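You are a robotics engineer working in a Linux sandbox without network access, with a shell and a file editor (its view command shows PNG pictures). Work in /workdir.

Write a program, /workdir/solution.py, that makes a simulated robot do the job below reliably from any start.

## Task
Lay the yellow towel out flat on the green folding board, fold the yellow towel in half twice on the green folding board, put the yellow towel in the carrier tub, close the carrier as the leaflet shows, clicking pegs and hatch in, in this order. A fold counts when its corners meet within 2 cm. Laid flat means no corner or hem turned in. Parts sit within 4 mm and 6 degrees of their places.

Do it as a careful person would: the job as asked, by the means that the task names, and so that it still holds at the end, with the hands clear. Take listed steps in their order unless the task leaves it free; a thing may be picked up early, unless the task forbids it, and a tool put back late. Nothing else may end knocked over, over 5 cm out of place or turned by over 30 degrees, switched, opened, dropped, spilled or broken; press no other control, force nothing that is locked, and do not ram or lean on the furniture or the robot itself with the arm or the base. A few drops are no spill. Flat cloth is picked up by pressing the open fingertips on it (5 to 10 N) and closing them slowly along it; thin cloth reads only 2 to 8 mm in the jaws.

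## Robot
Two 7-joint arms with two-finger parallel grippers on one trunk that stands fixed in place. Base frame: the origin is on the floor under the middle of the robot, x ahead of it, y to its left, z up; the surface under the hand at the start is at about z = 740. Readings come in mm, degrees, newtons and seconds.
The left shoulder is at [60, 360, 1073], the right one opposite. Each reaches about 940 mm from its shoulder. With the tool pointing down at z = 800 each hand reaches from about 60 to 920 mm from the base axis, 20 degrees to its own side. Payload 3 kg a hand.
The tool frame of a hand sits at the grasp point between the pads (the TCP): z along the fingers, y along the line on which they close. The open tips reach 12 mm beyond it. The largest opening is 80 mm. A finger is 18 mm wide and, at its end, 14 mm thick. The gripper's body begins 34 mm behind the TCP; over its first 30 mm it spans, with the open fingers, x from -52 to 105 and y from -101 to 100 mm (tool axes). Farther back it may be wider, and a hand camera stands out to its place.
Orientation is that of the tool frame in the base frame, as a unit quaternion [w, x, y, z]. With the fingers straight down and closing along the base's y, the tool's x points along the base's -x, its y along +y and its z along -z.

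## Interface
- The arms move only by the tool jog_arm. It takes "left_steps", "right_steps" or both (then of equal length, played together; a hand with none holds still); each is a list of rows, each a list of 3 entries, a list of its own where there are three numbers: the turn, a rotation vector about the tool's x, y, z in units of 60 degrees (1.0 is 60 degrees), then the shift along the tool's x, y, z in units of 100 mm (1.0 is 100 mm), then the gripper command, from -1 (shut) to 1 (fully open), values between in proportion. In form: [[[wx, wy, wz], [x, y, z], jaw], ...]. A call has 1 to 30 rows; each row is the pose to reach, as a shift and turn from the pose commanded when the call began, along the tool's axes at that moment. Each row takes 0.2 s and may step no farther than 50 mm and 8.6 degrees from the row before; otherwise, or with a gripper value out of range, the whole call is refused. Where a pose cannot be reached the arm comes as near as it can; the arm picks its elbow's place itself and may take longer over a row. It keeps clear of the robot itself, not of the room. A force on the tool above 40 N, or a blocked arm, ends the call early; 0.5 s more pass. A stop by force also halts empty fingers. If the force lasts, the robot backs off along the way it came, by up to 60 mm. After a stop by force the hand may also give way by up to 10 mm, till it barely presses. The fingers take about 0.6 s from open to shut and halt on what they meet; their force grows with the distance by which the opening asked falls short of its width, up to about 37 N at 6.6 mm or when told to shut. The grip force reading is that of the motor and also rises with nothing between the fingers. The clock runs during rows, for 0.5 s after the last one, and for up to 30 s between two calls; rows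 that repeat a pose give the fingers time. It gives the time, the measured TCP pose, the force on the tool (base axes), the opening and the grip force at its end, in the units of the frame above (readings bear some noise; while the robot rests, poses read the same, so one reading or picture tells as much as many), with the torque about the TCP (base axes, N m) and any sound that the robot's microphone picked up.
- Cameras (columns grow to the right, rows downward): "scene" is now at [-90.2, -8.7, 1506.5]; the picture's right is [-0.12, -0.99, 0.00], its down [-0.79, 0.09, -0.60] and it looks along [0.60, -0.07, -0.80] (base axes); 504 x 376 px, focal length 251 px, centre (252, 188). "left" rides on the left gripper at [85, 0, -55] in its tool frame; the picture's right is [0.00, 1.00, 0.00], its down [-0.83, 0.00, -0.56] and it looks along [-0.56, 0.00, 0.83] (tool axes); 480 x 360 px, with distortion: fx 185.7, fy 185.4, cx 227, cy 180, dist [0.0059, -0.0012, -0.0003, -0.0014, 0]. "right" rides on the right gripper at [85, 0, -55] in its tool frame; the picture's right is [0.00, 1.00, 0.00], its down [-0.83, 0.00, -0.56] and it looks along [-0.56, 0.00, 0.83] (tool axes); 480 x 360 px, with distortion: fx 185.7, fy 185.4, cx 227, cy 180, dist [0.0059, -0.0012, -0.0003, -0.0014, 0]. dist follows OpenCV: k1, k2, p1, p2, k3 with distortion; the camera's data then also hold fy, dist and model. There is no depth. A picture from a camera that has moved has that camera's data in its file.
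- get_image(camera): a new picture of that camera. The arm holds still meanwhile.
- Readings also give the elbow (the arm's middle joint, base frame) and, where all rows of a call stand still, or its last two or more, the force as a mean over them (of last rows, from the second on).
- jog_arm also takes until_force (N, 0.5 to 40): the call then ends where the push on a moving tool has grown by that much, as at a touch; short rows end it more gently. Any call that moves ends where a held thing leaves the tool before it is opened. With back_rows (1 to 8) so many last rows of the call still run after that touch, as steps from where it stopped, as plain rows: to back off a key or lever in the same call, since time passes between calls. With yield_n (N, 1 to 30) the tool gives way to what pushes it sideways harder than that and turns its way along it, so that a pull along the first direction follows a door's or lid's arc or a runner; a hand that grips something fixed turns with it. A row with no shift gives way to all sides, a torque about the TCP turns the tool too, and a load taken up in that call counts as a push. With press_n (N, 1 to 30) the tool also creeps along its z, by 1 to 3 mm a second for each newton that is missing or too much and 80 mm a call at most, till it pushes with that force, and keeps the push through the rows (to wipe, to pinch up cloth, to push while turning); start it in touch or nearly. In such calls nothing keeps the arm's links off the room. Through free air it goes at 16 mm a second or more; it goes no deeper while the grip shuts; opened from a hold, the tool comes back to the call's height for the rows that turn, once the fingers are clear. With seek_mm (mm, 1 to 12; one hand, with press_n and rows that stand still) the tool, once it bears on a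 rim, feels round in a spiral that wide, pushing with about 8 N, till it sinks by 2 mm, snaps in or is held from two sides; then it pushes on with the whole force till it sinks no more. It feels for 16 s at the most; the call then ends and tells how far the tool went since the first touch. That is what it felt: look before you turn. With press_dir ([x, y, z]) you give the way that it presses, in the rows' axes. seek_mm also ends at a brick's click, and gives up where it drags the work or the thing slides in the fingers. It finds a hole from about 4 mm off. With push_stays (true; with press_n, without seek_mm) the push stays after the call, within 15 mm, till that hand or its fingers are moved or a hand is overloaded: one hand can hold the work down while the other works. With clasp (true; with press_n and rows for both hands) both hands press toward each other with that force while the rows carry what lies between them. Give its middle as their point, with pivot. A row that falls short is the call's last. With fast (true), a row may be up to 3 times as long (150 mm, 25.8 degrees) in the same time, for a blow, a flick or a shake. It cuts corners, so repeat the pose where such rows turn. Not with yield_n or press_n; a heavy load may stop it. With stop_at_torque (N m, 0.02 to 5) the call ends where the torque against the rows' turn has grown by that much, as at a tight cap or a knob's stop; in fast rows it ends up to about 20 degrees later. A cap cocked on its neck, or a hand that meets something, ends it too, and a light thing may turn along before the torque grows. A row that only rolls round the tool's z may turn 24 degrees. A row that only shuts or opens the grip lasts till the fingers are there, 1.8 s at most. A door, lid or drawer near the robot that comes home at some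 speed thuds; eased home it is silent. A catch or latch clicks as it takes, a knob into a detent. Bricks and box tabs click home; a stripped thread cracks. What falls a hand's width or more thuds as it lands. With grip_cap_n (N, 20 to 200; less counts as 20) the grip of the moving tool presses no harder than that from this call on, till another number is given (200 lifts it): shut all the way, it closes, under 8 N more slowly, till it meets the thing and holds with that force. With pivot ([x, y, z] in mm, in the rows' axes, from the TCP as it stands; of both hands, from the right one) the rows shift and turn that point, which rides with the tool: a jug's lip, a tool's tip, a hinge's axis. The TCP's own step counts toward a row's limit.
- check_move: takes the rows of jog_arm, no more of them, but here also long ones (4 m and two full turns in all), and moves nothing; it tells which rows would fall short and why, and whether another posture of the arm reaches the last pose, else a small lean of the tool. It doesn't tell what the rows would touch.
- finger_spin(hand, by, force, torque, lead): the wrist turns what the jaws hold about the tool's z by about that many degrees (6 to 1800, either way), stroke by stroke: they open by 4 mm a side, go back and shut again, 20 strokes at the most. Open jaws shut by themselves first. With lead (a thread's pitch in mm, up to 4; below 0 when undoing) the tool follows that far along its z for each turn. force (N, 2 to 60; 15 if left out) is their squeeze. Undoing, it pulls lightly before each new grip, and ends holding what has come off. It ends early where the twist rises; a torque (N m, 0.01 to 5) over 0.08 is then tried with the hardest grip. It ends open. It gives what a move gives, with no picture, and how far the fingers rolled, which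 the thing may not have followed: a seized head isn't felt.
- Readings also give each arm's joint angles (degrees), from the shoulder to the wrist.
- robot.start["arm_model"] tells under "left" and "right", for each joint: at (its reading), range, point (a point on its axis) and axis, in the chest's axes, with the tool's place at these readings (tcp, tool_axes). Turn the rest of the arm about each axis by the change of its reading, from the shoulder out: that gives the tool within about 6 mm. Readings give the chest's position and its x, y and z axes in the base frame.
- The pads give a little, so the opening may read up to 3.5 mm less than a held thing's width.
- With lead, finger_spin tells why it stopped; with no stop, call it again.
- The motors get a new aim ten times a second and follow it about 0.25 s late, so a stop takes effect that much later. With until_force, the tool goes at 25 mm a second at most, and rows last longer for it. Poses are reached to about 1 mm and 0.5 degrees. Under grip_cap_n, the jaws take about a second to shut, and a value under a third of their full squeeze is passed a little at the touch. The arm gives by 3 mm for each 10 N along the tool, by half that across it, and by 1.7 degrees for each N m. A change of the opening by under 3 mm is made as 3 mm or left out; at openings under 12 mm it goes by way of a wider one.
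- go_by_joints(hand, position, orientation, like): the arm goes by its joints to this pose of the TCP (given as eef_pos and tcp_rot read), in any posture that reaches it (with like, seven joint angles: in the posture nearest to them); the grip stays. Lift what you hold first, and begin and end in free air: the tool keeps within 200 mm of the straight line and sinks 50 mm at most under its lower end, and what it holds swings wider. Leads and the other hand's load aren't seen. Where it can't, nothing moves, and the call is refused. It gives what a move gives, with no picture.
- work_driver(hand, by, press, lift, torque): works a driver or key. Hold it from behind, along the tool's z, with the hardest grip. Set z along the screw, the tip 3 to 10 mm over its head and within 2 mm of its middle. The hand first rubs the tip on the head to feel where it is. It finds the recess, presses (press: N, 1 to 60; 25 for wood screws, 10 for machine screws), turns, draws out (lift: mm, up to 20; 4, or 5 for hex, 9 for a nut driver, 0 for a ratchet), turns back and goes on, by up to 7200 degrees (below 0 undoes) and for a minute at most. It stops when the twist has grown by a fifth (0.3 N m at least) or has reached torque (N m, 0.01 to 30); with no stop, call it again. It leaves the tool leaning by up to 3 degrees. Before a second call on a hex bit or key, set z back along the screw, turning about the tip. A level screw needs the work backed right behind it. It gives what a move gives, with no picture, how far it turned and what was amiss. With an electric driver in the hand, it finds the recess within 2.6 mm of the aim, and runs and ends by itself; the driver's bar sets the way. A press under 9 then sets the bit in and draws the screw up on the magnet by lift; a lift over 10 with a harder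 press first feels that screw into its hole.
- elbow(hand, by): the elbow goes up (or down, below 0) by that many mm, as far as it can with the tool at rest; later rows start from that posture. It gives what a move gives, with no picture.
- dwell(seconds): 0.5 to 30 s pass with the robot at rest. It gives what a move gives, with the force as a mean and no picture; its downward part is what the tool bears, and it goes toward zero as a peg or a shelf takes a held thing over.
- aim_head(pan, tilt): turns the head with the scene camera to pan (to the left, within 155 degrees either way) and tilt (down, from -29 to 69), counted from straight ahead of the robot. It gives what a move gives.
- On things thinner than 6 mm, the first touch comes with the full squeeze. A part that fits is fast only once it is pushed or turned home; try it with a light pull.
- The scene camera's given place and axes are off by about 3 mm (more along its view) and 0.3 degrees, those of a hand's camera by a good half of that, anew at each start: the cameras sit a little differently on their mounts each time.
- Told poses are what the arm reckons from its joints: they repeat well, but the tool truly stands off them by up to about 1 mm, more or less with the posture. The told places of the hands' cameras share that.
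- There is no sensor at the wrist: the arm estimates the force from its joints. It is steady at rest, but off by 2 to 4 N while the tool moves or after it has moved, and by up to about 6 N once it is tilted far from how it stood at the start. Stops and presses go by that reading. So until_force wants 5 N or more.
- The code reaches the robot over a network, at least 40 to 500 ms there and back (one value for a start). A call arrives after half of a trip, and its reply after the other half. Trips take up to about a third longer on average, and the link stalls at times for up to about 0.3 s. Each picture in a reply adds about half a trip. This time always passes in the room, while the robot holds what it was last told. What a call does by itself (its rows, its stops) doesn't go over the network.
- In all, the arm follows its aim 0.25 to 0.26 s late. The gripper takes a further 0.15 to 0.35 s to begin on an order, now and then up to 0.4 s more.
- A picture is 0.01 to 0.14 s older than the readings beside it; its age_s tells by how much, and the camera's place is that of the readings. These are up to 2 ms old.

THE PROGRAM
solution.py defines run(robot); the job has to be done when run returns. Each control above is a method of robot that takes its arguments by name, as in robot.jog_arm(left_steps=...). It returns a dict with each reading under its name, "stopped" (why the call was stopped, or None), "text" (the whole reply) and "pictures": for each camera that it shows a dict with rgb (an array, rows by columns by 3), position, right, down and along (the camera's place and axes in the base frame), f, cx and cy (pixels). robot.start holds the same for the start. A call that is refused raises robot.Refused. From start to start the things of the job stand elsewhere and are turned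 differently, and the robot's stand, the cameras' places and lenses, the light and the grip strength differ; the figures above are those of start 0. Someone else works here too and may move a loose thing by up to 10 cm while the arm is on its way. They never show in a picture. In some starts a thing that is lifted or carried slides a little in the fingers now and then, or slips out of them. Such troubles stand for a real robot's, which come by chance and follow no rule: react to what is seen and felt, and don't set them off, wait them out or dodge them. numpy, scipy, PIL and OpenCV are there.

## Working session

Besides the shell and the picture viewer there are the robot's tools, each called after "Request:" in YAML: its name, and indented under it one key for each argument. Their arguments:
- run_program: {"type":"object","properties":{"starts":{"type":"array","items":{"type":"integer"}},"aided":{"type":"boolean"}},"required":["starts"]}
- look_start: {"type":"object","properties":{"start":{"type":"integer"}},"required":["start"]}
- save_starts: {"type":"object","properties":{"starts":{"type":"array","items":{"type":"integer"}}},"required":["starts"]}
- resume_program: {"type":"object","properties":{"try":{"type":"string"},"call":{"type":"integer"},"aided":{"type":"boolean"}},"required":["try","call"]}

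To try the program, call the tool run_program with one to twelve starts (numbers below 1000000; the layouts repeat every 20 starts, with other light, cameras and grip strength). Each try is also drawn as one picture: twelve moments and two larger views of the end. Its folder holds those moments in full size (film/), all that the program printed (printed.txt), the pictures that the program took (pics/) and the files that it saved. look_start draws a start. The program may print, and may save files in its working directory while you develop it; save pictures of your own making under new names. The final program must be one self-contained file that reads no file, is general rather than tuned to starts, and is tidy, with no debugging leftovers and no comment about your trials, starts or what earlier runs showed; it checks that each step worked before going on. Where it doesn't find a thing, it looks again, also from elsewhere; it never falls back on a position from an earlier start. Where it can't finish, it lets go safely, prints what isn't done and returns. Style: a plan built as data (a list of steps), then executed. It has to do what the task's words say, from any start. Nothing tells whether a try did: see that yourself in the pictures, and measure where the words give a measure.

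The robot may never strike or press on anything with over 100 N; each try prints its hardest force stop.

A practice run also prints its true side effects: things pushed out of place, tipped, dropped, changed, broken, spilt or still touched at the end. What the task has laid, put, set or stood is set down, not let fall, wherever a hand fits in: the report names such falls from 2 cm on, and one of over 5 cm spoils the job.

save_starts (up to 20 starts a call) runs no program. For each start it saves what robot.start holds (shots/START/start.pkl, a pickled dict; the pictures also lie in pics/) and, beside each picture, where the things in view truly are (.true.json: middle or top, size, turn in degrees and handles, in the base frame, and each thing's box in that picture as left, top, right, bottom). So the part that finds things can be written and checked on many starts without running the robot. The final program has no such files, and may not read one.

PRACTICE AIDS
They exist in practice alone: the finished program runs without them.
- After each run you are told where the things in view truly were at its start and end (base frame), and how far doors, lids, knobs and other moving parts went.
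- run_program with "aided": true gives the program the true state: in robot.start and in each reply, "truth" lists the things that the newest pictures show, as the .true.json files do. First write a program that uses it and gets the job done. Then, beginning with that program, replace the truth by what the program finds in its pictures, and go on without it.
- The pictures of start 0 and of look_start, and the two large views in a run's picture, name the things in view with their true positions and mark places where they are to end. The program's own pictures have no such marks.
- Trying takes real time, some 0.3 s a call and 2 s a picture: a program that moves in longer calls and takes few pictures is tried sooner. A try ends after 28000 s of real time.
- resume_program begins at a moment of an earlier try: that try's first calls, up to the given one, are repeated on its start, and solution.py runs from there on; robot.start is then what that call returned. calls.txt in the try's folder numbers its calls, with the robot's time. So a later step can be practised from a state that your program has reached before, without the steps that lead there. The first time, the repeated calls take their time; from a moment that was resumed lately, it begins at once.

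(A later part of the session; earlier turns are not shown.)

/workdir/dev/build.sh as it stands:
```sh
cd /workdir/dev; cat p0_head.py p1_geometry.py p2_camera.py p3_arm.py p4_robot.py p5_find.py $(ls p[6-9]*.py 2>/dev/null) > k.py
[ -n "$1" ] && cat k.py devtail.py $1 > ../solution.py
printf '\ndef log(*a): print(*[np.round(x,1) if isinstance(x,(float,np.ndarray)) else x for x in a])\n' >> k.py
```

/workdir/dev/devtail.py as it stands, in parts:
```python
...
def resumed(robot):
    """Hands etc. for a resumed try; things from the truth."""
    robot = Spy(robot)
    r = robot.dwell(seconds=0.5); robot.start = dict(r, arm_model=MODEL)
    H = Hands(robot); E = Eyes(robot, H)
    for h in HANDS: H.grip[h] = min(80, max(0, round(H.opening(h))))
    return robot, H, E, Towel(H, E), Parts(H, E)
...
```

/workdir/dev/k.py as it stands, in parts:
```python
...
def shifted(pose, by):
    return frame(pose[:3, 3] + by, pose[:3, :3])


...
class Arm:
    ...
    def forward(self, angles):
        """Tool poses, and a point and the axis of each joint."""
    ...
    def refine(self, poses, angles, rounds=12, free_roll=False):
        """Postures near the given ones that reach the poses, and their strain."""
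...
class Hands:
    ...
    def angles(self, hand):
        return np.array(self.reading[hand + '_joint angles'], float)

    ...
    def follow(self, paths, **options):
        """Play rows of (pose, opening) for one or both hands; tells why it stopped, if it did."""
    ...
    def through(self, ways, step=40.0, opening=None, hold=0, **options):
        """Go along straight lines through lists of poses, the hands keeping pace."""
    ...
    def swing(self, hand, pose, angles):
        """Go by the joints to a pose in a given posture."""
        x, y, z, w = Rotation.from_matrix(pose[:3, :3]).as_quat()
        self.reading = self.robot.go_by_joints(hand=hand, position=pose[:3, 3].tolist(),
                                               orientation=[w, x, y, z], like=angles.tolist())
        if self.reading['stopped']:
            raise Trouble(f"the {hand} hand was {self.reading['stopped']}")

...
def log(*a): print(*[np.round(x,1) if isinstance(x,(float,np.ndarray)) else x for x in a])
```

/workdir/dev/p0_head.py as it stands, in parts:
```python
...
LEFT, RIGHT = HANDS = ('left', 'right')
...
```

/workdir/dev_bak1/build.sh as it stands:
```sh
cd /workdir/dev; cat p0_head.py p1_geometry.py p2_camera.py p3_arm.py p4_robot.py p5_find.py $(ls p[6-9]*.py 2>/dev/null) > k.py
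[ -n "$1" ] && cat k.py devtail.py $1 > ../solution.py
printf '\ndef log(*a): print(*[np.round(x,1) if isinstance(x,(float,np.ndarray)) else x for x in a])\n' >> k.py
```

Request:
run_program:
  starts: [40,41,42,43,45,46,47,48,49,50,51,64]
  aided: true

```text
start 40: the program ran to its end; ended at 596 s after 298 calls; force stops 0; side effects: none; picture: runs/034_start40/film.png
truly, at the start (base frame, mm): yellow towel middle [444.0, 5.0, 764.0], its own corners [[580.0, -128.0, 759.0], [565.0, 176.0, 759.0], [404.0, 37.0, 764.0], [322.0, -129.0, 759.0]], 77% lying open; green folding board top [422.0, -27.0, 756.0], turned 90.0 degrees; carrier tub top [448.0, 328.0, 744.0], turned -90.0 degrees; carrier cover middle [465.0, -421.0, 795.0], turned 179.0 degrees; drinking bottle middle [643.0, 28.0, 757.0], turned 43.0 degrees; cover peg middle [653.0, 325.0, 750.0], turned 34.0 degrees; cover peg middle [649.0, 112.0, 750.0], turned 96.0 degrees; feeding hatch middle [657.0, -285.0, 776.0], turned 102.0 degrees; peg block middle [635.0, 213.0, 751.0], turned -90.0 degrees; carrier tub middle [448.0, 328.0, 771.0], turned -90.0 degrees; bottle block middle [650.0, -253.0, 757.0], turned -78.0 degrees; leaflet middle [813.0, 35.0, 873.0], turned -90.0 degrees; green folding board middle [422.0, -27.0, 748.0], turned -90.0 degrees
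truly, at the end (base frame, mm): yellow towel middle [454.0, 316.0, 764.0], its own corners [[518.0, 388.0, 763.0], [524.0, 371.0, 747.0], [524.0, 384.0, 748.0], [528.0, 387.0, 758.0]], 22% lying open; green folding board top [422.0, -27.0, 756.0], turned 90.0 degrees; carrier cover middle [447.0, 329.0, 848.0], turned -90.0 degrees; drinking bottle middle [643.0, 28.0, 757.0], turned 43.0 degrees; cover peg middle [547.0, 403.0, 876.0], turned 2.0 degrees; feeding hatch middle [657.0, -285.0, 776.0], turned 102.0 degrees
Could not click the near peg in: the left hand finds no way to [298. 327. 858.].
Could not click the near peg in: the left hand finds no way to [298. 327. 858.].
Could not click the near peg in: the left hand finds no way to [298. 327. 858.].
Could not click the near peg in: the left hand finds no way to [298. 327. 858.].
5 steps left

start 41: the program ran to its end; ended at 713 s after 323 calls; force stops 4, the hardest at 40 N; side effects: none; picture: runs/034_start41/film.png
truly, at the start (base frame, mm): yellow towel middle [541.0, -67.0, 764.0], its own corners [[672.0, -204.0, 759.0], [666.0, 101.0, 759.0], [501.0, -34.0, 764.0], [415.0, -198.0, 759.0]], 77% lying open; green folding board top [533.0, -50.0, 756.0], turned 90.0 degrees; carrier tub top [548.0, 278.0, 744.0], turned -90.0 degrees; carrier cover middle [488.0, -441.0, 795.0], turned -1.0 degrees; drinking bottle middle [801.0, -411.0, 757.0], turned 103.0 degrees; cover peg middle [838.0, 141.0, 750.0], turned 162.0 degrees; cover peg middle [725.0, -134.0, 750.0], turned 121.0 degrees; feeding hatch middle [745.0, -279.0, 776.0], turned 97.0 degrees; carrier tub middle [548.0, 278.0, 771.0], turned -90.0 degrees; peg block middle [735.0, 163.0, 751.0], turned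 -90.0 degrees; bottle block middle [741.0, -246.0, 757.0], turned -83.0 degrees; green folding board middle [533.0, -50.0, 748.0], turned -90.0 degrees
truly, at the end (base frame, mm): yellow towel middle [553.0, 259.0, 763.0], its own corners [[623.0, 324.0, 766.0], [621.0, 309.0, 747.0], [620.0, 330.0, 748.0], [634.0, 330.0, 752.0]], 24% lying open; green folding board top [533.0, -50.0, 756.0], turned 90.0 degrees; carrier cover middle [546.0, 274.0, 848.0], turned -89.0 degrees; drinking bottle middle [631.0, 276.0, 882.0], turned -53.0 degrees; feeding hatch middle [466.0, 272.0, 873.0], turned -139.0 degrees
0 steps left

start 42: the program ran to its end; ended at 442 s after 211 calls; force stops 0; side effects: none; picture: runs/034_start42/film.png
truly, at the start (base frame, mm): yellow towel middle [579.0, 70.0, 764.0], its own corners [[714.0, -64.0, 759.0], [702.0, 240.0, 759.0], [539.0, 103.0, 764.0], [456.0, -63.0, 759.0]], 78% lying open; green folding board top [588.0, 98.0, 756.0], turned 90.0 degrees; carrier tub top [598.0, 428.0, 744.0], turned -90.0 degrees; carrier cover middle [598.0, -237.0, 795.0], turned -90.0 degrees; drinking bottle middle [780.0, 149.0, 757.0], turned 172.0 degrees; cover peg middle [837.0, 356.0, 750.0], turned -93.0 degrees; cover peg middle [813.0, 236.0, 750.0], turned -111.0 degrees; feeding hatch middle [791.0, -150.0, 776.0], turned 93.0 degrees; carrier tub middle [598.0, 428.0, 771.0], turned -90.0 degrees; green folding board middle [588.0, 98.0, 748.0], turned -90.0 degrees; bottle block middle [790.0, -117.0, 757.0], turned -87.0 degrees; peg block middle [785.0, 313.0, 751.0], turned -90.0 degrees
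truly, at the end (base frame, mm): yellow towel middle [601.0, 416.0, 764.0], its own corners [[660.0, 502.0, 772.0], [662.0, 481.0, 751.0], [661.0, 497.0, 747.0], [666.0, 502.0, 761.0]], 22% lying open; green folding board top [588.0, 98.0, 756.0], turned 90.0 degrees; carrier cover middle [598.0, 428.0, 848.0], turned -90.0 degrees; drinking bottle middle [780.0, 149.0, 757.0], turned 172.0 degrees; cover peg middle [896.0, 301.0, 750.0], turned 78.0 degrees; cover peg middle [813.0, 236.0, 750.0], turned -111.0 degrees; feeding hatch middle [791.0, -150.0, 776.0], turned 93.0 degrees
Could not click the near peg in: the peg near is not in the jaws as it should be.
Could not click the near peg in: there is no way to take the peg near to its place.
Could not click the near peg in: there is no way to take the peg near to its place.
Could not click the near peg in: there is no way to take the peg near to its place.
5 steps left

start 43: the program ran to its end; ended at 671 s after 311 calls; force stops 0; side effects: none; picture: runs/034_start43/film.png
truly, at the start (base frame, mm): yellow towel middle [494.0, -95.0, 764.0], its own corners [[630.0, -228.0, 758.0], [615.0, 76.0, 759.0], [454.0, -63.0, 764.0], [372.0, -229.0, 759.0]], 77% lying open; green folding board top [470.0, -97.0, 756.0], turned 89.0 degrees; carrier tub top [498.0, 228.0, 744.0], turned -90.0 degrees; carrier cover middle [474.0, -508.0, 795.0], turned -167.0 degrees; drinking bottle middle [687.0, -255.0, 790.0], turned -97.0 degrees; cover peg middle [694.0, 270.0, 750.0], turned 6.0 degrees; cover peg middle [772.0, 200.0, 750.0], turned 0.0 degrees; feeding hatch middle [679.0, -325.0, 776.0], turned 83.0 degrees; peg block middle [685.0, 113.0, 751.0], turned -90.0 degrees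; carrier tub middle [498.0, 228.0, 771.0], turned -90.0 degrees; bottle block middle [683.0, -293.0, 757.0], turned -97.0 degrees; green folding board middle [470.0, -97.0, 748.0], turned -91.0 degrees; leaflet middle [847.0, -102.0, 873.0], turned -87.0 degrees
truly, at the end (base frame, mm): yellow towel middle [500.0, 216.0, 764.0], its own corners [[574.0, 290.0, 770.0], [569.0, 274.0, 749.0], [573.0, 291.0, 758.0], [579.0, 280.0, 763.0]], 22% lying open; green folding board top [470.0, -97.0, 756.0], turned 89.0 degrees; carrier cover middle [498.0, 226.0, 848.0], turned -90.0 degrees; drinking bottle middle [584.0, 226.0, 882.0], turned -60.0 degrees; cover peg middle [644.0, 227.0, 802.0], turned -10.0 degrees; cover peg middle [352.0, 226.0, 802.0], turned 169.0 degrees; feeding hatch middle [418.0, 225.0, 873.0], turned 34.0 degrees
0 steps left

start 45: the program ran to its end; ended at 912 s after 422 calls; force stops 0; side effects: carrier peg0 on the floor; carrier peg1 on the floor; picture: runs/034_start45/film.png
truly, at the start (base frame, mm): yellow towel middle [594.0, 105.0, 764.0], its own corners [[730.0, -28.0, 759.0], [715.0, 277.0, 759.0], [554.0, 137.0, 764.0], [472.0, -29.0, 759.0]], 77% lying open; green folding board top [588.0, 98.0, 756.0], turned 90.0 degrees; carrier tub top [598.0, 428.0, 744.0], turned -90.0 degrees; carrier cover middle [615.0, -294.0, 795.0], turned 4.0 degrees; drinking bottle middle [777.0, 82.0, 757.0], turned -165.0 degrees; cover peg middle [819.0, 425.0, 750.0], turned -57.0 degrees; cover peg middle [803.0, -1.0, 750.0], turned -20.0 degrees; feeding hatch middle [790.0, -156.0, 776.0], turned 92.0 degrees; carrier tub middle [598.0, 428.0, 771.0], turned -90.0 degrees; bottle block middle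 [789.0, -123.0, 757.0], turned -88.0 degrees; peg block middle [785.0, 313.0, 751.0], turned -90.0 degrees; green folding board middle [588.0, 98.0, 748.0], turned -90.0 degrees
truly, at the end (base frame, mm): yellow towel middle [590.0, 401.0, 766.0], its own corners [[687.0, 484.0, 761.0], [590.0, 390.0, 747.0], [675.0, 484.0, 751.0], [684.0, 470.0, 752.0]], 23% lying open; green folding board top [588.0, 98.0, 756.0], turned 90.0 degrees; carrier cover middle [551.0, 427.0, 852.0], turned -90.0 degrees; drinking bottle middle [777.0, 82.0, 757.0], turned -165.0 degrees; cover peg middle [250.0, -419.0, 10.0], turned -156.0 degrees; feeding hatch middle [790.0, -156.0, 776.0], turned 92.0 degrees
Could not set the cover on the tub: the cover is not in its place.
Could not set the cover on the tub: the cover is not in its place.
Could not click the near peg in: not to be seen: peg near.
Could not click the near peg in: not to be seen: peg near.
Could not click the near peg in: not to be seen: peg near.
Could not click the near peg in: not to be seen: peg near.
5 steps left

start 46: the program ran to its end; ended at 522 s after 242 calls; force stops 0; side effects: none; picture: runs/034_start46/film.png
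truly, at the start (base frame, mm): yellow towel middle [537.0, -95.0, 764.0], its own corners [[665.0, -235.0, 759.0], [666.0, 70.0, 759.0], [498.0, -61.0, 764.0], [408.0, -223.0, 759.0]], 76% lying open; green folding board top [538.0, -102.0, 756.0], turned 90.0 degrees; carrier tub top [548.0, 228.0, 744.0], turned -90.0 degrees; carrier cover middle [553.0, -537.0, 795.0], turned -176.0 degrees; drinking bottle middle [743.0, 16.0, 757.0], turned 135.0 degrees; cover peg middle [774.0, 193.0, 750.0], turned 43.0 degrees; cover peg middle [741.0, -111.0, 750.0], turned -50.0 degrees; feeding hatch middle [751.0, -356.0, 776.0], turned 93.0 degrees; green folding board middle [538.0, -102.0, 748.0], turned -90.0 degrees; carrier tub middle [548.0, 228.0, 771.0], turned -90.0 degrees; peg block middle [735.0, 113.0, 751.0], turned -90.0 degrees; bottle block middle [750.0, -323.0, 757.0], turned -87.0 degrees
truly, at the end (base frame, mm): yellow towel middle [554.0, 219.0, 762.0], its own corners [[624.0, 295.0, 787.0], [625.0, 281.0, 752.0], [630.0, 292.0, 767.0], [639.0, 284.0, 776.0]], 23% lying open; green folding board top [538.0, -102.0, 756.0], turned 90.0 degrees; carrier cover middle [547.0, 228.0, 848.0], turned -90.0 degrees; drinking bottle middle [743.0, 16.0, 757.0], turned 135.0 degrees; cover peg middle [402.0, 228.0, 802.0], turned -169.0 degrees; cover peg middle [741.0, -111.0, 750.0], turned -50.0 degrees; feeding hatch middle [751.0, -356.0, 776.0], turned 93.0 degrees
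Could not click the far peg in: the peg far is no longer where it was.
Could not click the far peg in: the peg far is no longer where it was.
Could not click the far peg in: the peg far is no longer where it was.
Could not click the far peg in: the peg far is no longer where it was.
4 steps left

start 47: the program ran to its end; ended at 672 s after 367 calls; force stops 4, the hardest at 40 N; side effects: none; picture: runs/034_start47/film.png
truly, at the start (base frame, mm): yellow towel middle [544.0, 105.0, 764.0], its own corners [[680.0, -28.0, 759.0], [665.0, 276.0, 759.0], [504.0, 137.0, 764.0], [422.0, -29.0, 759.0]], 77% lying open; green folding board top [526.0, 98.0, 756.0], turned 89.0 degrees; carrier tub top [548.0, 428.0, 744.0], turned -90.0 degrees; carrier cover middle [616.0, -346.0, 795.0], turned -83.0 degrees; drinking bottle middle [783.0, 76.0, 757.0], turned -34.0 degrees; cover peg middle [781.0, 198.0, 750.0], turned -135.0 degrees; cover peg middle [772.0, 418.0, 750.0], turned 138.0 degrees; feeding hatch middle [764.0, -99.0, 776.0], turned 103.0 degrees; carrier tub middle [548.0, 428.0, 771.0], turned -90.0 degrees; green folding board middle [526.0, 98.0, 748.0], turned -91.0 degrees; peg block middle [735.0, 313.0, 751.0], turned -90.0 degrees
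truly, at the end (base frame, mm): yellow towel middle [542.0, 423.0, 760.0], its own corners [[600.0, 497.0, 768.0], [601.0, 490.0, 747.0], [607.0, 507.0, 750.0], [619.0, 505.0, 757.0]], 26% lying open; green folding board top [526.0, 98.0, 756.0], turned 89.0 degrees; carrier cover middle [546.0, 428.0, 848.0], turned -90.0 degrees; drinking bottle middle [783.0, 76.0, 757.0], turned -34.0 degrees; cover peg middle [640.0, 496.0, 876.0], turned 0.0 degrees; cover peg middle [772.0, 418.0, 750.0], turned 138.0 degrees; feeding hatch middle [764.0, -99.0, 776.0], turned 103.0 degrees
Could not click the near peg in: the left hand finds no way to [395. 428. 859.].
Could not click the near peg in: the left hand finds no way to [395. 428. 859.].
Could not click the near peg in: the left hand finds no way to [395. 428. 859.].
Could not click the near peg in: the left hand finds no way to [394. 429. 859.].
5 steps left

start 48: the program ran to its end; ended at 634 s after 329 calls; force stops 0; side effects: none; picture: runs/034_start48/film.png
truly, at the start (base frame, mm): yellow towel middle [435.0, 110.0, 764.0], its own corners [[575.0, -18.0, 759.0], [550.0, 286.0, 759.0], [394.0, 141.0, 764.0], [317.0, -28.0, 759.0]], 77% lying open; green folding board top [438.0, 98.0, 756.0], turned 90.0 degrees; carrier tub top [448.0, 428.0, 744.0], turned -90.0 degrees; carrier cover middle [437.0, -243.0, 795.0], turned -91.0 degrees; drinking bottle middle [635.0, -87.0, 790.0], turned -90.0 degrees; cover peg middle [702.0, 370.0, 750.0], turned -170.0 degrees; cover peg middle [649.0, 187.0, 750.0], turned -170.0 degrees; feeding hatch middle [635.0, -158.0, 776.0], turned 90.0 degrees; carrier tub middle [448.0, 428.0, 771.0], turned -90.0 degrees; bottle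 block middle [635.0, -125.0, 757.0], turned -90.0 degrees; peg block middle [635.0, 313.0, 751.0], turned -90.0 degrees; leaflet middle [802.0, 29.0, 873.0], turned -95.0 degrees; green folding board middle [438.0, 98.0, 748.0], turned -90.0 degrees
truly, at the end (base frame, mm): yellow towel middle [445.0, 413.0, 767.0], its own corners [[510.0, 489.0, 769.0], [519.0, 469.0, 755.0], [519.0, 488.0, 757.0], [519.0, 487.0, 766.0]], 21% lying open; green folding board top [438.0, 98.0, 756.0], turned 90.0 degrees; carrier cover middle [447.0, 428.0, 848.0], turned -90.0 degrees; drinking bottle middle [635.0, -87.0, 790.0], turned -90.0 degrees; cover peg middle [702.0, 370.0, 750.0], turned -170.0 degrees; cover peg middle [538.0, 502.0, 876.0], turned -178.0 degrees; feeding hatch middle [635.0, -158.0, 776.0], turned 90.0 degrees
Could not click the near peg in: the left hand finds no way to [296. 427. 858.].
Could not click the near peg in: the left hand finds no way to [296. 427. 858.].
Could not click the near peg in: the left hand finds no way to [296. 427. 858.].
Could not click the near peg in: the left hand finds no way to [296. 427. 858.].
5 steps left

start 49: the program ran to its end; ended at 756 s after 361 calls; force stops 0; side effects: none; picture: runs/034_start49/film.png
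truly, at the start (base frame, mm): yellow towel middle [433.0, -56.0, 764.0], its own corners [[570.0, -188.0, 759.0], [553.0, 117.0, 759.0], [393.0, -24.0, 764.0], [312.0, -191.0, 759.0]], 77% lying open; green folding board top [434.0, -47.0, 756.0], turned 89.0 degrees; carrier tub top [448.0, 278.0, 744.0], turned -90.0 degrees; carrier cover middle [445.0, -463.0, 795.0], turned -88.0 degrees; drinking bottle middle [634.0, -127.0, 757.0], turned 137.0 degrees; cover peg middle [639.0, -17.0, 750.0], turned 143.0 degrees; cover peg middle [668.0, 57.0, 750.0], turned -6.0 degrees; feeding hatch middle [638.0, -294.0, 776.0], turned 92.0 degrees; bottle block middle [637.0, -261.0, 757.0], turned -88.0 degrees; peg block middle [635.0, 163.0, 751.0], turned -90.0 degrees; carrier tub middle [448.0, 278.0, 771.0], turned -90.0 degrees; leaflet middle [819.0, -79.0, 873.0], turned -90.0 degrees; green folding board middle [434.0, -47.0, 748.0], turned -91.0 degrees
truly, at the end (base frame, mm): yellow towel middle [439.0, 268.0, 766.0], its own corners [[518.0, 346.0, 779.0], [503.0, 322.0, 747.0], [510.0, 340.0, 759.0], [521.0, 337.0, 774.0]], 21% lying open; green folding board top [434.0, -47.0, 756.0], turned 89.0 degrees; carrier cover middle [447.0, 279.0, 848.0], turned -90.0 degrees; drinking bottle middle [634.0, -127.0, 757.0], turned 137.0 degrees; cover peg middle [546.0, 344.0, 876.0], turned 1.0 degrees; cover peg middle [668.0, 57.0, 750.0], turned -6.0 degrees; feeding hatch middle [638.0, -294.0, 776.0], turned 92.0 degrees
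Could not click the near peg in: the left hand finds no way to [296. 278. 858.].
Could not click the near peg in: the left hand finds no way to [297. 279. 858.].
Could not click the near peg in: the left hand finds no way to [297. 279. 858.].
Could not click the near peg in: the left hand finds no way to [297. 279. 858.].
5 steps left

start 50: the program ran to its end; ended at 738 s after 345 calls; force stops 0; side effects: none; picture: runs/034_start50/film.png
truly, at the start (base frame, mm): yellow towel middle [485.0, -55.0, 764.0], its own corners [[613.0, -196.0, 759.0], [615.0, 109.0, 759.0], [446.0, -21.0, 764.0], [355.0, -182.0, 759.0]], 76% lying open; green folding board top [481.0, -53.0, 756.0], turned 91.0 degrees; carrier tub top [498.0, 278.0, 744.0], turned -90.0 degrees; carrier cover middle [503.0, -449.0, 795.0], turned -174.0 degrees; drinking bottle middle [690.0, -158.0, 757.0], turned 116.0 degrees; cover peg middle [694.0, -33.0, 750.0], turned -150.0 degrees; cover peg middle [767.0, 146.0, 750.0], turned 22.0 degrees; feeding hatch middle [700.0, -315.0, 776.0], turned 87.0 degrees; carrier tub middle [498.0, 278.0, 771.0], turned -90.0 degrees; green folding board middle [481.0, -53.0, 748.0], turned -89.0 degrees; bottle block middle [702.0, -282.0, 757.0], turned -93.0 degrees; peg block middle [685.0, 163.0, 751.0], turned -90.0 degrees; leaflet middle [866.0, -140.0, 873.0], turned -94.0 degrees
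truly, at the end (base frame, mm): yellow towel middle [507.0, 274.0, 766.0], its own corners [[581.0, 351.0, 779.0], [573.0, 332.0, 753.0], [582.0, 345.0, 766.0], [587.0, 343.0, 773.0]], 22% lying open; green folding board top [481.0, -53.0, 756.0], turned 91.0 degrees; carrier cover middle [497.0, 278.0, 848.0], turned -90.0 degrees; drinking bottle middle [583.0, 279.0, 882.0], turned -86.0 degrees; cover peg middle [352.0, 277.0, 802.0], turned 169.0 degrees; cover peg middle [644.0, 279.0, 802.0], turned 11.0 degrees; feeding hatch middle [417.0, 278.0, 873.0], turned -179.0 degrees
Could not stand the bottle in the cover: the bottle has moved.
0 steps left

start 51: the program ran to its end; ended at 871 s after 334 calls; force stops 0; side effects: none; picture: runs/034_start51/film.png
truly, at the start (base frame, mm): yellow towel middle [488.0, -14.0, 764.0], its own corners [[620.0, -151.0, 759.0], [613.0, 154.0, 759.0], [448.0, 19.0, 764.0], [362.0, -145.0, 759.0]], 78% lying open; green folding board top [488.0, -2.0, 756.0], turned 90.0 degrees; carrier tub top [498.0, 328.0, 744.0], turned -90.0 degrees; carrier cover middle [498.0, -337.0, 795.0], turned -90.0 degrees; drinking bottle middle [781.0, -301.0, 757.0], turned 166.0 degrees; cover peg middle [702.0, 113.0, 750.0], turned 134.0 degrees; cover peg middle [690.0, 29.0, 750.0], turned -80.0 degrees; feeding hatch middle [685.0, -250.0, 776.0], turned 90.0 degrees; carrier tub middle [498.0, 328.0, 771.0], turned -90.0 degrees; peg block middle [685.0, 213.0, 751.0], turned -90.0 degrees; green folding board middle [488.0, -2.0, 748.0], turned -90.0 degrees; leaflet middle [847.0, 24.0, 873.0], turned -90.0 degrees; bottle block middle [685.0, -217.0, 757.0], turned -90.0 degrees
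truly, at the end (base frame, mm): yellow towel middle [520.0, 302.0, 763.0], its own corners [[594.0, 379.0, 758.0], [597.0, 350.0, 752.0], [600.0, 369.0, 756.0], [607.0, 371.0, 764.0]], 23% lying open; green folding board top [488.0, -2.0, 756.0], turned 90.0 degrees; carrier cover middle [503.0, 321.0, 848.0], turned -91.0 degrees; drinking bottle middle [588.0, 321.0, 882.0], turned -97.0 degrees; cover peg middle [357.0, 323.0, 802.0], turned 168.0 degrees; feeding hatch middle [423.0, 322.0, 873.0], turned 175.0 degrees
0 steps left

start 64: the program ran to its end; ended at 776 s after 338 calls; force stops 0; side effects: none; picture: runs/034_start64/film.png
truly, at the start (base frame, mm): yellow towel middle [529.0, -53.0, 764.0], its own corners [[666.0, -186.0, 759.0], [649.0, 119.0, 759.0], [489.0, -21.0, 764.0], [408.0, -188.0, 759.0]], 78% lying open; green folding board top [525.0, -53.0, 756.0], turned 92.0 degrees; carrier tub top [548.0, 278.0, 744.0], turned -90.0 degrees; carrier cover middle [505.0, -450.0, 795.0], turned 102.0 degrees; drinking bottle middle [766.0, -143.0, 757.0], turned 57.0 degrees; cover peg middle [756.0, 49.0, 750.0], turned 151.0 degrees; cover peg middle [740.0, -13.0, 750.0], turned -149.0 degrees; feeding hatch middle [751.0, -320.0, 776.0], turned 94.0 degrees; carrier tub middle [548.0, 278.0, 771.0], turned -90.0 degrees; peg block middle [735.0, 163.0, 751.0], turned -90.0 degrees; bottle block middle [748.0, -287.0, 757.0], turned -86.0 degrees; green folding board middle [525.0, -53.0, 748.0], turned -88.0 degrees; leaflet middle [913.0, -80.0, 873.0], turned -93.0 degrees
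truly, at the end (base frame, mm): yellow towel middle [543.0, 274.0, 764.0], its own corners [[613.0, 347.0, 775.0], [612.0, 327.0, 747.0], [617.0, 347.0, 754.0], [624.0, 344.0, 766.0]], 21% lying open; green folding board top [525.0, -53.0, 756.0], turned 92.0 degrees; carrier cover middle [548.0, 279.0, 848.0], turned -90.0 degrees; drinking bottle middle [633.0, 278.0, 882.0], turned -44.0 degrees; cover peg middle [402.0, 280.0, 802.0], turned 169.0 degrees; feeding hatch middle [468.0, 279.0, 873.0], turned -178.0 degrees
0 steps left
```

```bash
cd /workdir/runs; for s in 40 47 48 49; do echo "== $s"; grep -n -e refused -e TROUBLE -e "^PLAN peg" 034_start$s/log.txt | head -14 | cut -c1-150; done; grep -A16 -m1 -B3 "refused" 034_start40/log.txt | cut -c1-140
```

```text
== 40
231:PLAN peg near direct inf best 7.3 left [546.,409.8,876.] take z [-4,-3,-9] 0.1 put z [0,5,-9] 0.8 w 20.0 40.0
252:PLAN peg near direct 5.1 best 5.1 left home take z [0,-10,-2] 1.8 put z [2,0,-10] 3.3 w 20.0 40.0
255:PLAN peg near direct 4.7 best 4.7 left home take z [0,-10,-2] 1.5 put z [2,0,-10] 3.2 w 20.0 40.0
267:   refused [297.8,327.3,926.1] [54.,-23.,-30.,163.,146.,-30.,53.]
269:   refused [297.8,327.3,909.1] [53.,-19.,-30.,164.,146.,-26.,54.]
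272:   refused [297.8,327.3,926.1] [54.,-23.,-30.,163.,146.,-30.,53.]
274:   refused [297.8,327.3,909.1] [53.,-19.,-30.,164.,146.,-26.,54.]
277:   refused [297.8,327.3,909.1] [53.,-19.,-30.,164.,146.,-26.,54.]
279:   refused [297.8,327.3,926.1] [54.,-23.,-30.,163.,146.,-30.,53.]
280:TROUBLE Trouble('the left hand finds no way to [298. 327. 858.]') 
292:PLAN peg near direct 4.6 best 4.6 left home take z [0,-10,-2] 1.4 put z [2,0,-10] 3.2 w 20.0 40.0
295:PLAN peg near direct 4.5 best 4.5 left home take z [0,-10,-2] 1.4 put z [2,0,-10] 3.1 w 20.0 40.0
307:   refused [298.3,327.1,926.1] [54.,-23.,-31.,163.,146.,-30.,53.]
309:   refused [298.3,327.1,909.1] [53.,-19.,-30.,164.,146.,-26.,54.]
== 47
259:PLAN peg near direct inf best 4.1 left [645.2,506.7,876.] take z [3,-3,-9] 0.5 put z [-2,0,-10] 0.0 w 35 53
280:PLAN peg near direct 1.8 best 1.8 left home take z [0,-9,-3] 0.9 put z [3,0,-9] 0.9 w 20.0 40.0
283:PLAN peg near direct 1.8 best 1.8 left home take z [0,-9,-3] 0.9 put z [3,0,-9] 0.9 w 20.0 40.0
295:   refused [394.9,428.2,926.9] [-71.,-10.,44.,151.,-137.,-24.,-64.]
297:   refused [394.9,428.2,943.9] [-72.,-13.,44.,150.,-137.,-27.,-63.]
299:   refused [394.9,428.2,960.9] [-72.,-16.,44.,149.,-138.,-31.,-62.]
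302:   refused [394.9,428.2,909.9] [-71.,-7.,44.,152.,-136.,-20.,-66.]
305:   refused [394.9,428.2,926.9] [-71.,-10.,44.,151.,-137.,-24.,-64.]
307:   refused [394.9,428.2,943.9] [-72.,-13.,44.,150.,-137.,-27.,-63.]
309:   refused [394.9,428.2,960.9] [-72.,-16.,44.,149.,-138.,-31.,-62.]
311:   refused [394.9,428.2,909.9] [-71.,-7.,44.,152.,-136.,-20.,-66.]
314:   refused [394.9,428.2,926.9] [-71.,-10.,44.,151.,-137.,-24.,-64.]
316:   refused [394.9,428.2,943.9] [-72.,-13.,44.,150.,-137.,-27.,-63.]
318:   refused [394.9,428.2,960.9] [-72.,-16.,44.,149.,-138.,-31.,-62.]
== 48
251:PLAN peg near direct inf best 6.0 left [545.2,504.8,876.] take z [0,0,-10] 0.0 put z [0,0,-10] 0.0 w 20.0 40.0
270:PLAN peg near direct 4.3 best 4.3 left home take z [0,-10,-2] 1.4 put z [2,0,-10] 2.9 w 20.0 40.0
273:PLAN peg near direct 4.4 best 4.4 left home take z [0,-10,-2] 1.4 put z [2,0,-10] 2.9 w 20.0 40.0
285:   refused [295.7,426.7,926.1] [-60.,-20.,28.,162.,-147.,-30.,-61.]
287:   refused [295.7,426.7,909.1] [-60.,-17.,28.,162.,-146.,-26.,-62.]
290:   refused [295.7,426.7,909.1] [-60.,-17.,28.,162.,-146.,-26.,-62.]
292:   refused [295.7,426.7,926.1] [-60.,-20.,28.,162.,-147.,-30.,-61.]
296:   refused [295.7,426.7,926.1] [-60.,-20.,28.,162.,-147.,-30.,-61.]
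298:   refused [295.7,426.7,909.1] [-60.,-17.,28.,162.,-146.,-26.,-62.]
301:   refused [295.7,426.7,926.1] [-60.,-20.,28.,162.,-147.,-30.,-61.]
303:   refused [295.7,426.7,909.1] [-60.,-17.,28.,162.,-146.,-26.,-62.]
304:TROUBLE Trouble('the left hand finds no way to [296. 427. 858.]') 
316:PLAN peg near direct 4.3 best 4.3 left home take z [0,-10,-2] 1.4 put z [2,0,-10] 2.9 w 20.0 40.0
319:PLAN peg near direct 4.3 best 4.3 left home take z [0,-10,-2] 1.4 put z [2,0,-10] 2.9 w 20.0 40.0
== 49
311:PLAN peg near direct inf best 5.9 left [545.2,358.8,876.] take z [0,0,-10] 0.0 put z [0,0,-10] 0.0 w 20.0 40.0
332:PLAN peg near direct 4.7 best 4.7 left home take z [0,-10,-2] 1.9 put z [2,0,-10] 2.8 w 20.0 40.0
335:PLAN peg near direct 4.5 best 4.5 left home take z [0,-10,-2] 1.7 put z [2,0,-10] 2.8 w 20.0 40.0
348:   refused [296.4,278.5,926.1] [63.,-19.,-28.,160.,148.,-30.,62.]
350:   refused [296.4,278.5,909.1] [63.,-15.,-28.,161.,147.,-26.,64.]
353:   refused [296.4,278.5,926.1] [63.,-19.,-28.,160.,148.,-30.,62.]
355:   refused [296.4,278.5,909.1] [63.,-15.,-28.,161.,147.,-26.,64.]
358:   refused [296.4,278.5,926.1] [63.,-19.,-28.,160.,148.,-30.,62.]
361:   refused [296.4,278.5,909.1] [63.,-15.,-28.,161.,147.,-26.,64.]
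362:TROUBLE Trouble('the left hand finds no way to [296. 278. 858.]') 
374:PLAN peg near direct 4.6 best 4.6 left home take z [0,-10,-2] 1.8 put z [2,0,-10] 2.8 w 20.0 40.0
377:PLAN peg near direct 4.6 best 4.6 left home take z [0,-10,-2] 1.8 put z [2,0,-10] 2.8 w 20.0 40.0
390:   refused [296.9,278.6,926.1] [63.,-18.,-28.,160.,148.,-30.,62.]
392:   refused [296.9,278.6,909.1] [63.,-15.,-28.,161.,147.,-26.,64.]
#196 t406 jog l [547.2,418.,923.5] F [0,3,2] op 18.6 g 44 J [-40,28,12,119,57,91,-148]  
#197 t411 go_ l [520.2,299.8,1059.7] F [0,1,0] op 18.6 g 44 J [10,-14,-2,136,-1,58,8]  
#198 go_by_joints REFUSED it found no way there; nothing moved
   refused [297.8,327.3,926.1] [54.,-23.,-30.,163.,146.,-30.,53.]
#199 go_by_joints REFUSED it found no way there; nothing moved
   refused [297.8,327.3,909.1] [53.,-19.,-30.,164.,146.,-26.,54.]
#200 t414 go_ l [430.2,290.5,999.8] F [0,0,2] op 18.6 g 44 J [-37,-36,48,154,31,56,-14]  
#201 go_by_joints REFUSED it found no way there; nothing moved
   refused [297.8,327.3,926.1] [54.,-23.,-30.,163.,146.,-30.,53.]
#202 go_by_joints REFUSED it found no way there; nothing moved
   refused [297.8,327.3,909.1] [53.,-19.,-30.,164.,146.,-26.,54.]
#203 t416 go_ l [449.7,650.3,1050.1] F [2,0,0] op 18.6 g 44 J [-34,-9,-3,132,-1,57,4]  
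#204 go_by_joints REFUSED it found no way there; nothing moved
   refused [297.8,327.3,909.1] [53.,-19.,-30.,164.,146.,-26.,54.]
#205 go_by_joints REFUSED it found no way there; nothing moved
   refused [297.8,327.3,926.1] [54.,-23.,-30.,163.,146.,-30.,53.]
TROUBLE Trouble('the left hand finds no way to [298. 327. 858.]') 
#206 t419 jog l [449.5,650.2,1090.3] F [0,-1,-1] op 18.6 g 44 J [-33,-12,-3,129,-1,63,4]  
#207 t424 go_ l [547.3,417.5,919.1] F [0,3,2] op 18.6 g 44 J [-42,29,14,119,56,90,-148]  
#208 t427 jog l [547.6,417.7,879.] F [-1,2,6] op 18.6 g 44 J [-39,34,11,117,56,88,-151]  {'until_force': 7}
```

```bash
cd /workdir/runs; for d in 034*; do echo "$d $(grep -e TRUE4 $d/log.txt | cut -c10- | sed 's/BL \[[^]]*\] //' | awk 'NR==1{a=$0} {p=q; q=$0} END{print a " || " p " || " q}')"; done; for d in 034*; do echo "$d $(grep -e 'TRUE2' $d/log.txt | sed 's/.*T-B//' | tr '\n' ' ') $(grep ^TOP $d/log.txt | sed 's/.*miss//' | tr '\n' ' ')"; done
```

```text
034_start40 TL [-9,-1,6] TR [-7,2,12] BR [-9,-11,18] GAP 14.2 || TL [0,13,8] TR [-1,13,23] BR [-7,7,25] GAP 13.0 || TL [0,13,1] TR [4,16,11] BR [-6,17,16] GAP 18.0
034_start41 TL [-12,-1,9] TR [-11,5,16] BR [-13,-8,20] GAP 15.3 || TL [6,9,7] TR [12,9,24] BR [-3,-3,40] GAP 19.2 || TL [-1,21,1] TR [13,21,6] BR [2,15,19] GAP 24.7
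034_start42 TL [-11,-2,5] TR [-10,3,11] BR [-9,-8,18] GAP 12.0 || TL [5,9,9] TR [-1,16,24] BR [-4,11,31] GAP 16.0 || TL [-1,16,-4] TR [4,21,10] BR [-2,21,21] GAP 21.4
034_start43 TL [-8,-1,13] TR [-1,-4,15] BR [-3,-12,20] GAP 12.4 || TL [3,14,16] TR [2,3,27] BR [0,2,34] GAP 14.3 || TL [4,17,9] TR [9,5,14] BR [4,15,21] GAP 17.5
034_start45 TL [-4,-1,11] TR [0,0,15] BR [-2,-10,20] GAP 10.2 || TL [-3,3,11] TR [0,2,15] BR [-4,-4,20] GAP 7.2 || TL [12,-39,184] TR [11,-48,206] BR [11,-48,213] GAP 49.2
034_start46 TL [-8,0,6] TR [-2,5,12] BR [-7,-7,18] GAP 13.0 || TL [4,4,16] TR [2,-3,31] BR [-6,-9,39] GAP 16.4 || TL [5,11,15] TR [14,3,24] BR [-1,14,35] GAP 18.6
034_start47 TL [-11,-3,10] TR [-5,6,15] BR [-10,-9,20] GAP 15.8 || TL [6,4,7] TR [13,0,25] BR [-13,-7,40] GAP 26.9 || TL [6,17,3] TR [18,15,10] BR [-1,7,21] GAP 23.4
034_start48 TL [-10,-4,13] TR [-6,-3,18] BR [-10,-15,20] GAP 18.0 || TL [7,9,12] TR [2,8,27] BR [-3,7,25] GAP 11.4 || TL [0,20,2] TR [0,19,11] BR [-8,21,14] GAP 22.5
034_start49 TL [-6,2,9] TR [-2,9,15] BR [-11,-1,19] GAP 13.5 || TL [6,8,13] TR [8,-1,29] BR [-3,8,33] GAP 14.2 || TL [8,18,12] TR [18,15,27] BR [16,24,32] GAP 28.8
034_start50 TL [-3,0,7] TR [-1,4,13] BR [-4,-7,18] GAP 11.4 || TL [5,8,12] TR [6,4,23] BR [0,3,34] GAP 9.4 || TL [9,13,13] TR [14,11,20] BR [8,19,26] GAP 20.6
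034_start51 TL [-12,-2,9] TR [-7,7,14] BR [-10,-6,20] GAP 13.3 || TL [5,7,6] TR [6,3,21] BR [-2,10,17] GAP 10.6 || TL [2,19,4] TR [9,22,12] BR [-4,29,6] GAP 29.3
034_start64 TL [-9,-1,10] TR [-4,3,15] BR [-10,-8,19] GAP 12.8 || TL [4,7,12] TR [3,3,31] BR [-4,2,32] GAP 9.4 || TL [4,20,7] TR [11,17,19] BR [1,20,28] GAP 20.4
034_start40  [[-8,6],[-2,9]]  [[-3,10],[1,11]]  [[-9,-1],[-11,28]]   [1.8,6.9,0.] 
034_start41  [[-10,2],[-5,7]]  [[-3,10],[-2,12]]  [[-9,-5],[-12,21]]   [2.3,4.1,0.] 
034_start42  [[-10,6],[-8,11]]  [[-5,9],[-5,12]]  [[-11,-2],[-14,14]]   [-1.5,4.,0.] 
034_start43  [[-6,4],[-2,9]]  [[1,9],[0,13]]  [[-6,-4],[-13,14]]   [-2.9,9.4,0.]  [-0.9,0.9,0.] 
034_start45  [[-3,2],[-3,8]]  [[3,5],[-1,11]]  [[-2,-3],[-13,14]]   [-1.7,8.,0.]  [-0.9,0.8,0.] 
034_start46  [[-7,6],[-1,9]]  [[-2,10],[1,10]]  [[-9,0],[-10,24]]   [2.7,6.2,0.] 
034_start47  [[-9,-1],[-3,6]]  [[-2,5],[0,11]]  [[-9,-7],[-11,25]]   [1.2,1.1,0.] 
034_start48  [[-6,-1],[-2,9]]  [[-3,1],[0,11]]  [[-8,-10],[-14,21]]   [0.8,4.5,0.] 
034_start49  [[-8,-3],[23,1]]  [[-2,-2],[10,3]]  [[-2,-2],[6,3]]  [[-1,5],[6,10]]  [[0,11],[6,13]]  [[-4,-2],[-4,28]]   [6.8,-4.6,0.]  [3.5,-0.7,0.] 
034_start50  [[-4,3],[-1,5]]  [[2,9],[0,11]]  [[-4,0],[-11,22]]   [-0.8,8.3,0.]  [-2.,0.9,0.] 
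034_start51  [[-9,3],[-3,9]]  [[-4,4],[0,10]]  [[-10,-4],[-13,16]]   [0.6,1.1,0.] 
034_start64  [[-2,4],[-1,7]]  [[2,9],[2,10]]  [[-6,-4],[-10,24]]   [0.5,1.8,0.] 
```

```bash
cd /workdir/runs; for r in 022_start2 023_start2; do echo == $r; awk '/^def run/{f=1} f' $r/solution.py | cut -c1-200; done; head -24 023_start2/log.txt | cut -c1-150; cat 023_start2/calls.txt | head -8 | cut -c1-250
```

```text
== 022_start2
def run(robot):
    robot = Spy(robot)
    H = Hands(robot); E = Eyes(robot, H); P = Parts(H, E)
    for x, y in ((448,228),(448,278),(448,328),(448,428),(498,278),(498,328),(498,378),(548,428)):
        H.things['tub'] = level(x, y, 740, 0); H.things['cover'] = level(x, y, 793, 0); ways = [g for g in grips('peg') if g.fits and not g.price]
        b = P.reaches('peg near', [P.home('peg near')] * 2, ways)
        for hand in HANDS:
            r = min((b[hand, 1, h] for h in range(len(ways))), key=lambda r: r.cost)
            if r.pose is None: continue
            log('goal', x, y, hand, r.cost, r.pose[:3, 3])
            try:
                H.travel(hand, hover(r.pose), r.angles, 20)
                H.move(hand, r.pose, step=10); H.move(hand, hover(r.pose))
            except Trouble as t: log(t)
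== 023_start2
def run(robot):
    robot = Spy(robot)
    H = Hands(robot); E = Eyes(robot, H); A = H.arms[LEFT]
    H.park(RIGHT); H.jaws([LEFT], 20)
    def check(goal):
        rows = []
        for s in np.linspace(0, 1, 14)[1:]:
            local = np.linalg.inv(H.pose(LEFT)) @ blend(H.pose(LEFT), goal, s)
            rows.append([[0, 0, 0], (local[:3, 3] / 100).tolist(), 0])
        return robot.r.check_move(left_steps=rows)['text'][:60]
    for x, y in ((302, 278), (302, 328), (302, 428), (352, 378), (352, 328), (302, 228)):
        for lean in (6, 12):
            g = frame([x - 3, y, 818], tool(180, -lean))
            (a,), (s,) = A.solve([g])
            try:
                for h in (70, 48, 26):
                    b = A.refine(shifted(g, h * Z)[None], a[None], 3)[0][0]
                    H.swing(LEFT, shifted(g, h * Z), b)
                    if h == 48: c = check(g)
                j0 = H.angles(LEFT)
                H.through({LEFT: [g]}, step=2, until_force=7)
                log('RES', x, y, lean, s, a.round().astype(int), c, '| lack', H.pose(LEFT)[:3, 3] - g[:3, 3], j0.round().astype(int), H.angles(LEFT).round().astype(int))
                H.through({LEFT: [shifted(g, 70 * Z)]}, step=12)
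            except (Trouble, robot.Refused) as t: log('RES', x, y, lean, t)
#1 t4 go_ r [159.8,-960.,1080.6] F [0,0,-1] op 80.0 g 0 J [-74,10,-7,104,2,66,-2]  
#2 t6 jog l [429.,285.9,1003.6] F [0,0,1] op 19.6 g 0 J [6,-25,6,155,3,50,9]  
#3 t9 go_ l [298.7,278.4,888.] F [0,1,-1] op 19.6 g 0 J [-78,19,113,160,136,-31,75] like [-26, -5, 45, 153, 163, -26, 16] 
#4 t10 go_ l [298.7,277.7,866.2] F [0,1,1] op 19.6 g 0 J [-69,14,103,160,136,-25,74] like [-23, -1, 46, 154, 163, -21, 28] 
#5 t13 go_ l [299.,278.2,843.9] F [0,2,0] op 19.6 g 0 J [-21,4,48,156,159,-17,47] like [-12, 4, 39, 156, 162, -17, 44] 
#6 t16 jog l [299.1,277.6,818.2] F [0,2,1] op 19.6 g 0 J [-2,8,36,159,139,-12,74]  {'until_force': 7}
RES 302 278 6 0.8 [5,8,27,158,146,-12,65] every row is in reach | lack [0.1,-0.4,0.2] [-21,4,48,156,159,-17,47] [-2,8,36,159,139,-12,74]
#7 t19 jog l [298.6,277.6,887.8] F [0,0,-1] op 19.6 g 0 J [-86,14,118,158,145,-28,64]  
#8 t24 go_ l [299.4,278.6,888.2] F [0,3,1] op 19.6 g 0 J [72,-12,-35,163,140,-22,74]  
#9 t25 go_ l [299.,278.,866.1] F [0,0,2] op 19.6 g 0 J [71,-7,-33,163,138,-17,77]  
#10 t26 go_ l [298.8,278.2,844.1] F [-1,1,2] op 19.6 g 0 J [67,-2,-26,165,131,-11,88] like [86, -1, -48, 162, 140, -12, 75] 
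#11 t31 jog l [299.3,277.7,818.1] F [-1,1,1] op 19.6 g 0 J [-58,-12,106,170,115,3,114]  {'until_force': 7}
RES 302 278 12 1.1 [83,7,-45,162,144,-4,74] left hand would fall short: row 9 (row 9: joint 4, 7 at its  | lack [0.3,-0.3,0.1] [67,-2,-26,165,131,-11,
#12 t32 jog l [299.1,277.7,835.6] F [0,3,-1] op 19.6 g 0 J [-44,-2,86,166,129,-8,92]  
    | left hand out of reach, approached as far as the arm can: row 2 (row 2: the arm can't take that pose from this posture; short by 6.0 mm and 0.0 
#13 t39 go_ l [299.1,327.7,887.9] F [0,0,0] op 19.6 g 0 J [114,20,-119,161,-140,-28,-41] like [84, 6, -77, 153, -163, -29, 0] 
#14 t40 go_ l [298.6,328.,865.7] F [0,0,1] op 19.6 g 0 J [115,9,-115,159,-156,-20,-22] like [97, 1, -89, 154, -163, -21, 9] 
#15 t42 go_ l [298.7,327.8,844.2] F [-1,2,2] op 19.6 g 0 J [87,7,-88,159,-153,-16,-26] like [75, 4, -72, 158, -163, -16, -10] 
#16 t45 jog l [299.2,328.3,817.7] F [0,1,1] op 19.6 g 0 J [55,8,-61,162,-135,-11,-50]  {'until_force': 7}
RES 302 328 6 1.0 [46,8,-50,160,-145,-11,-37] every row is in reach | lack [0.2,0.3,-0.3] [87,7,-88,159,-153,-16,-26] [55,8,-61,162,-135,-11,-50]
#17 t47 jog l [298.8,328.3,888.] F [0,0,-1] op 19.6 g 0 J [120,16,-123,160,-148,-26,-32]  
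#18 t52 go_ l [298.4,328.2,887.5] F [-1,0,1] op 19.6 g 0 J [-35,-15,33,163,-153,-20,-26] like [-21, -11, 16, 163, -158, -14, -25] 
#19 t54 go_ l [299.,328.,866.1] F [0,0,1] op 19.6 g 0 J [-52,-14,44,167,-135,-16,-50] like [-21, -8, 15, 165, -150, -10, -35] 
#20 t55 go_ l [299.2,328.1,843.6] F [-1,1,1] op 19.6 g 0 J [-50,-7,42,167,-135,-9,-52] like [0, -5, -12, 168, -135, -5, -57] 
1 4.2 s go_by_joints
2 5.6 s jog_arm
3 9.4 s go_by_joints
4 10.5 s go_by_joints
5 10.5 s check_move
6 13.1 s go_by_joints
7 16.3 s jog_arm
8 18.7 s jog_arm
```

```bash
cd /workdir/dev; cat > d7.py <<'E'
def run(robot):
    robot, H, E, T, P = resumed(robot)
    A = H.arms[LEFT]; H.grip[LEFT] = 0
    J0 = H.angles(LEFT); P0 = H.pose(LEFT)
    def go(pose, J, tag):
        try: H.swing(LEFT, pose, J); log('OK', tag); return True
        except robot.Refused: log('NO', tag); return False
    J = np.array([53., -19, -30, 164, 146, -26, 54]); g = A.forward(J[None])[0][0]
    g2 = shifted(g, [-20, 200, 0]); (J2,), s = A.refine(g2[None], np.array([[-60., -5, 28, 150, -147, -20, -61]]), 30); log(g2[:3, 3], J2, s)
    if go(g2, J2, 'far from cover'): go(P0, J0, 'back')
    for n in (2, 4):
        path = np.linspace(H.angles(LEFT), J, n + 1)[1:]
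        for k, (pose, q) in enumerate(zip(A.forward(path)[0], path)):
            if not go(pose, q, f'leg {k} of {n} {pose[:3, 3].round()} {pose[:3, 2].round(2)}'): break
        go(P0, J0, 'back')
    path = np.linspace(H.angles(LEFT), J, 31)[1:]; poses = A.forward(path)[0]
    for k in range(0, 30, 6):
        H.follow({LEFT: [(p, 0) for p in poses[k:k + 6]]}); log('   want', path[k + 5].round(), poses[k + 5][:3, 3])
    H.through({LEFT: [shifted(g, -50 * Z)]}, step=10)
E
sh build.sh d7.py; sed -n 196,198p ../runs/034_start40/calls.txt
```

```text
196 405.6 s jog_arm
197 410.8 s go_by_joints
198 413.6 s go_by_joints
```

Request:
resume_program:
  try: "034_start40"
  call: 197

```text
start 40: the program ran to its end; ended at 438 s after 16 calls; force stops 0; side effects: carrier peg0 is still touched; picture: runs/035_start40/film.png
truly, at the start (base frame, mm): yellow towel middle [444.0, 5.0, 764.0], its own corners [[580.0, -128.0, 759.0], [565.0, 176.0, 759.0], [404.0, 37.0, 764.0], [322.0, -129.0, 759.0]], 77% lying open; green folding board top [422.0, -27.0, 756.0], turned 90.0 degrees; carrier tub top [448.0, 328.0, 744.0], turned -90.0 degrees; carrier cover middle [465.0, -421.0, 795.0], turned 179.0 degrees; drinking bottle middle [643.0, 28.0, 757.0], turned 43.0 degrees; cover peg middle [653.0, 325.0, 750.0], turned 34.0 degrees; cover peg middle [649.0, 112.0, 750.0], turned 96.0 degrees; feeding hatch middle [657.0, -285.0, 776.0], turned 102.0 degrees; peg block middle [635.0, 213.0, 751.0], turned -90.0 degrees; carrier tub middle [448.0, 328.0, 771.0], turned -90.0 degrees; bottle block middle [650.0, -253.0, 757.0], turned -78.0 degrees; leaflet middle [813.0, 35.0, 873.0], turned -90.0 degrees; green folding board middle [422.0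, -27.0, 748.0], turned -90.0 degrees
truly, at the end (base frame, mm): yellow towel middle [454.0, 316.0, 764.0], its own corners [[518.0, 388.0, 763.0], [524.0, 371.0, 747.0], [524.0, 384.0, 748.0], [528.0, 387.0, 758.0]], 22% lying open; green folding board top [422.0, -27.0, 756.0], turned 90.0 degrees; carrier cover middle [447.0, 329.0, 848.0], turned -90.0 degrees; drinking bottle middle [643.0, 28.0, 757.0], turned 43.0 degrees; cover peg middle [297.0, 330.0, 842.0], turned -167.0 degrees; cover peg middle [649.0, 112.0, 750.0], turned 96.0 degrees; feeding hatch middle [657.0, -285.0, 776.0], turned 102.0 degrees; carrier tub middle [448.0, 328.0, 771.0], turned -90.0 degrees; peg block middle [635.0, 213.0, 751.0], turned -90.0 degrees; green folding board middle [422.0, -27.0, 748.0], turned -90.0 degrees
```

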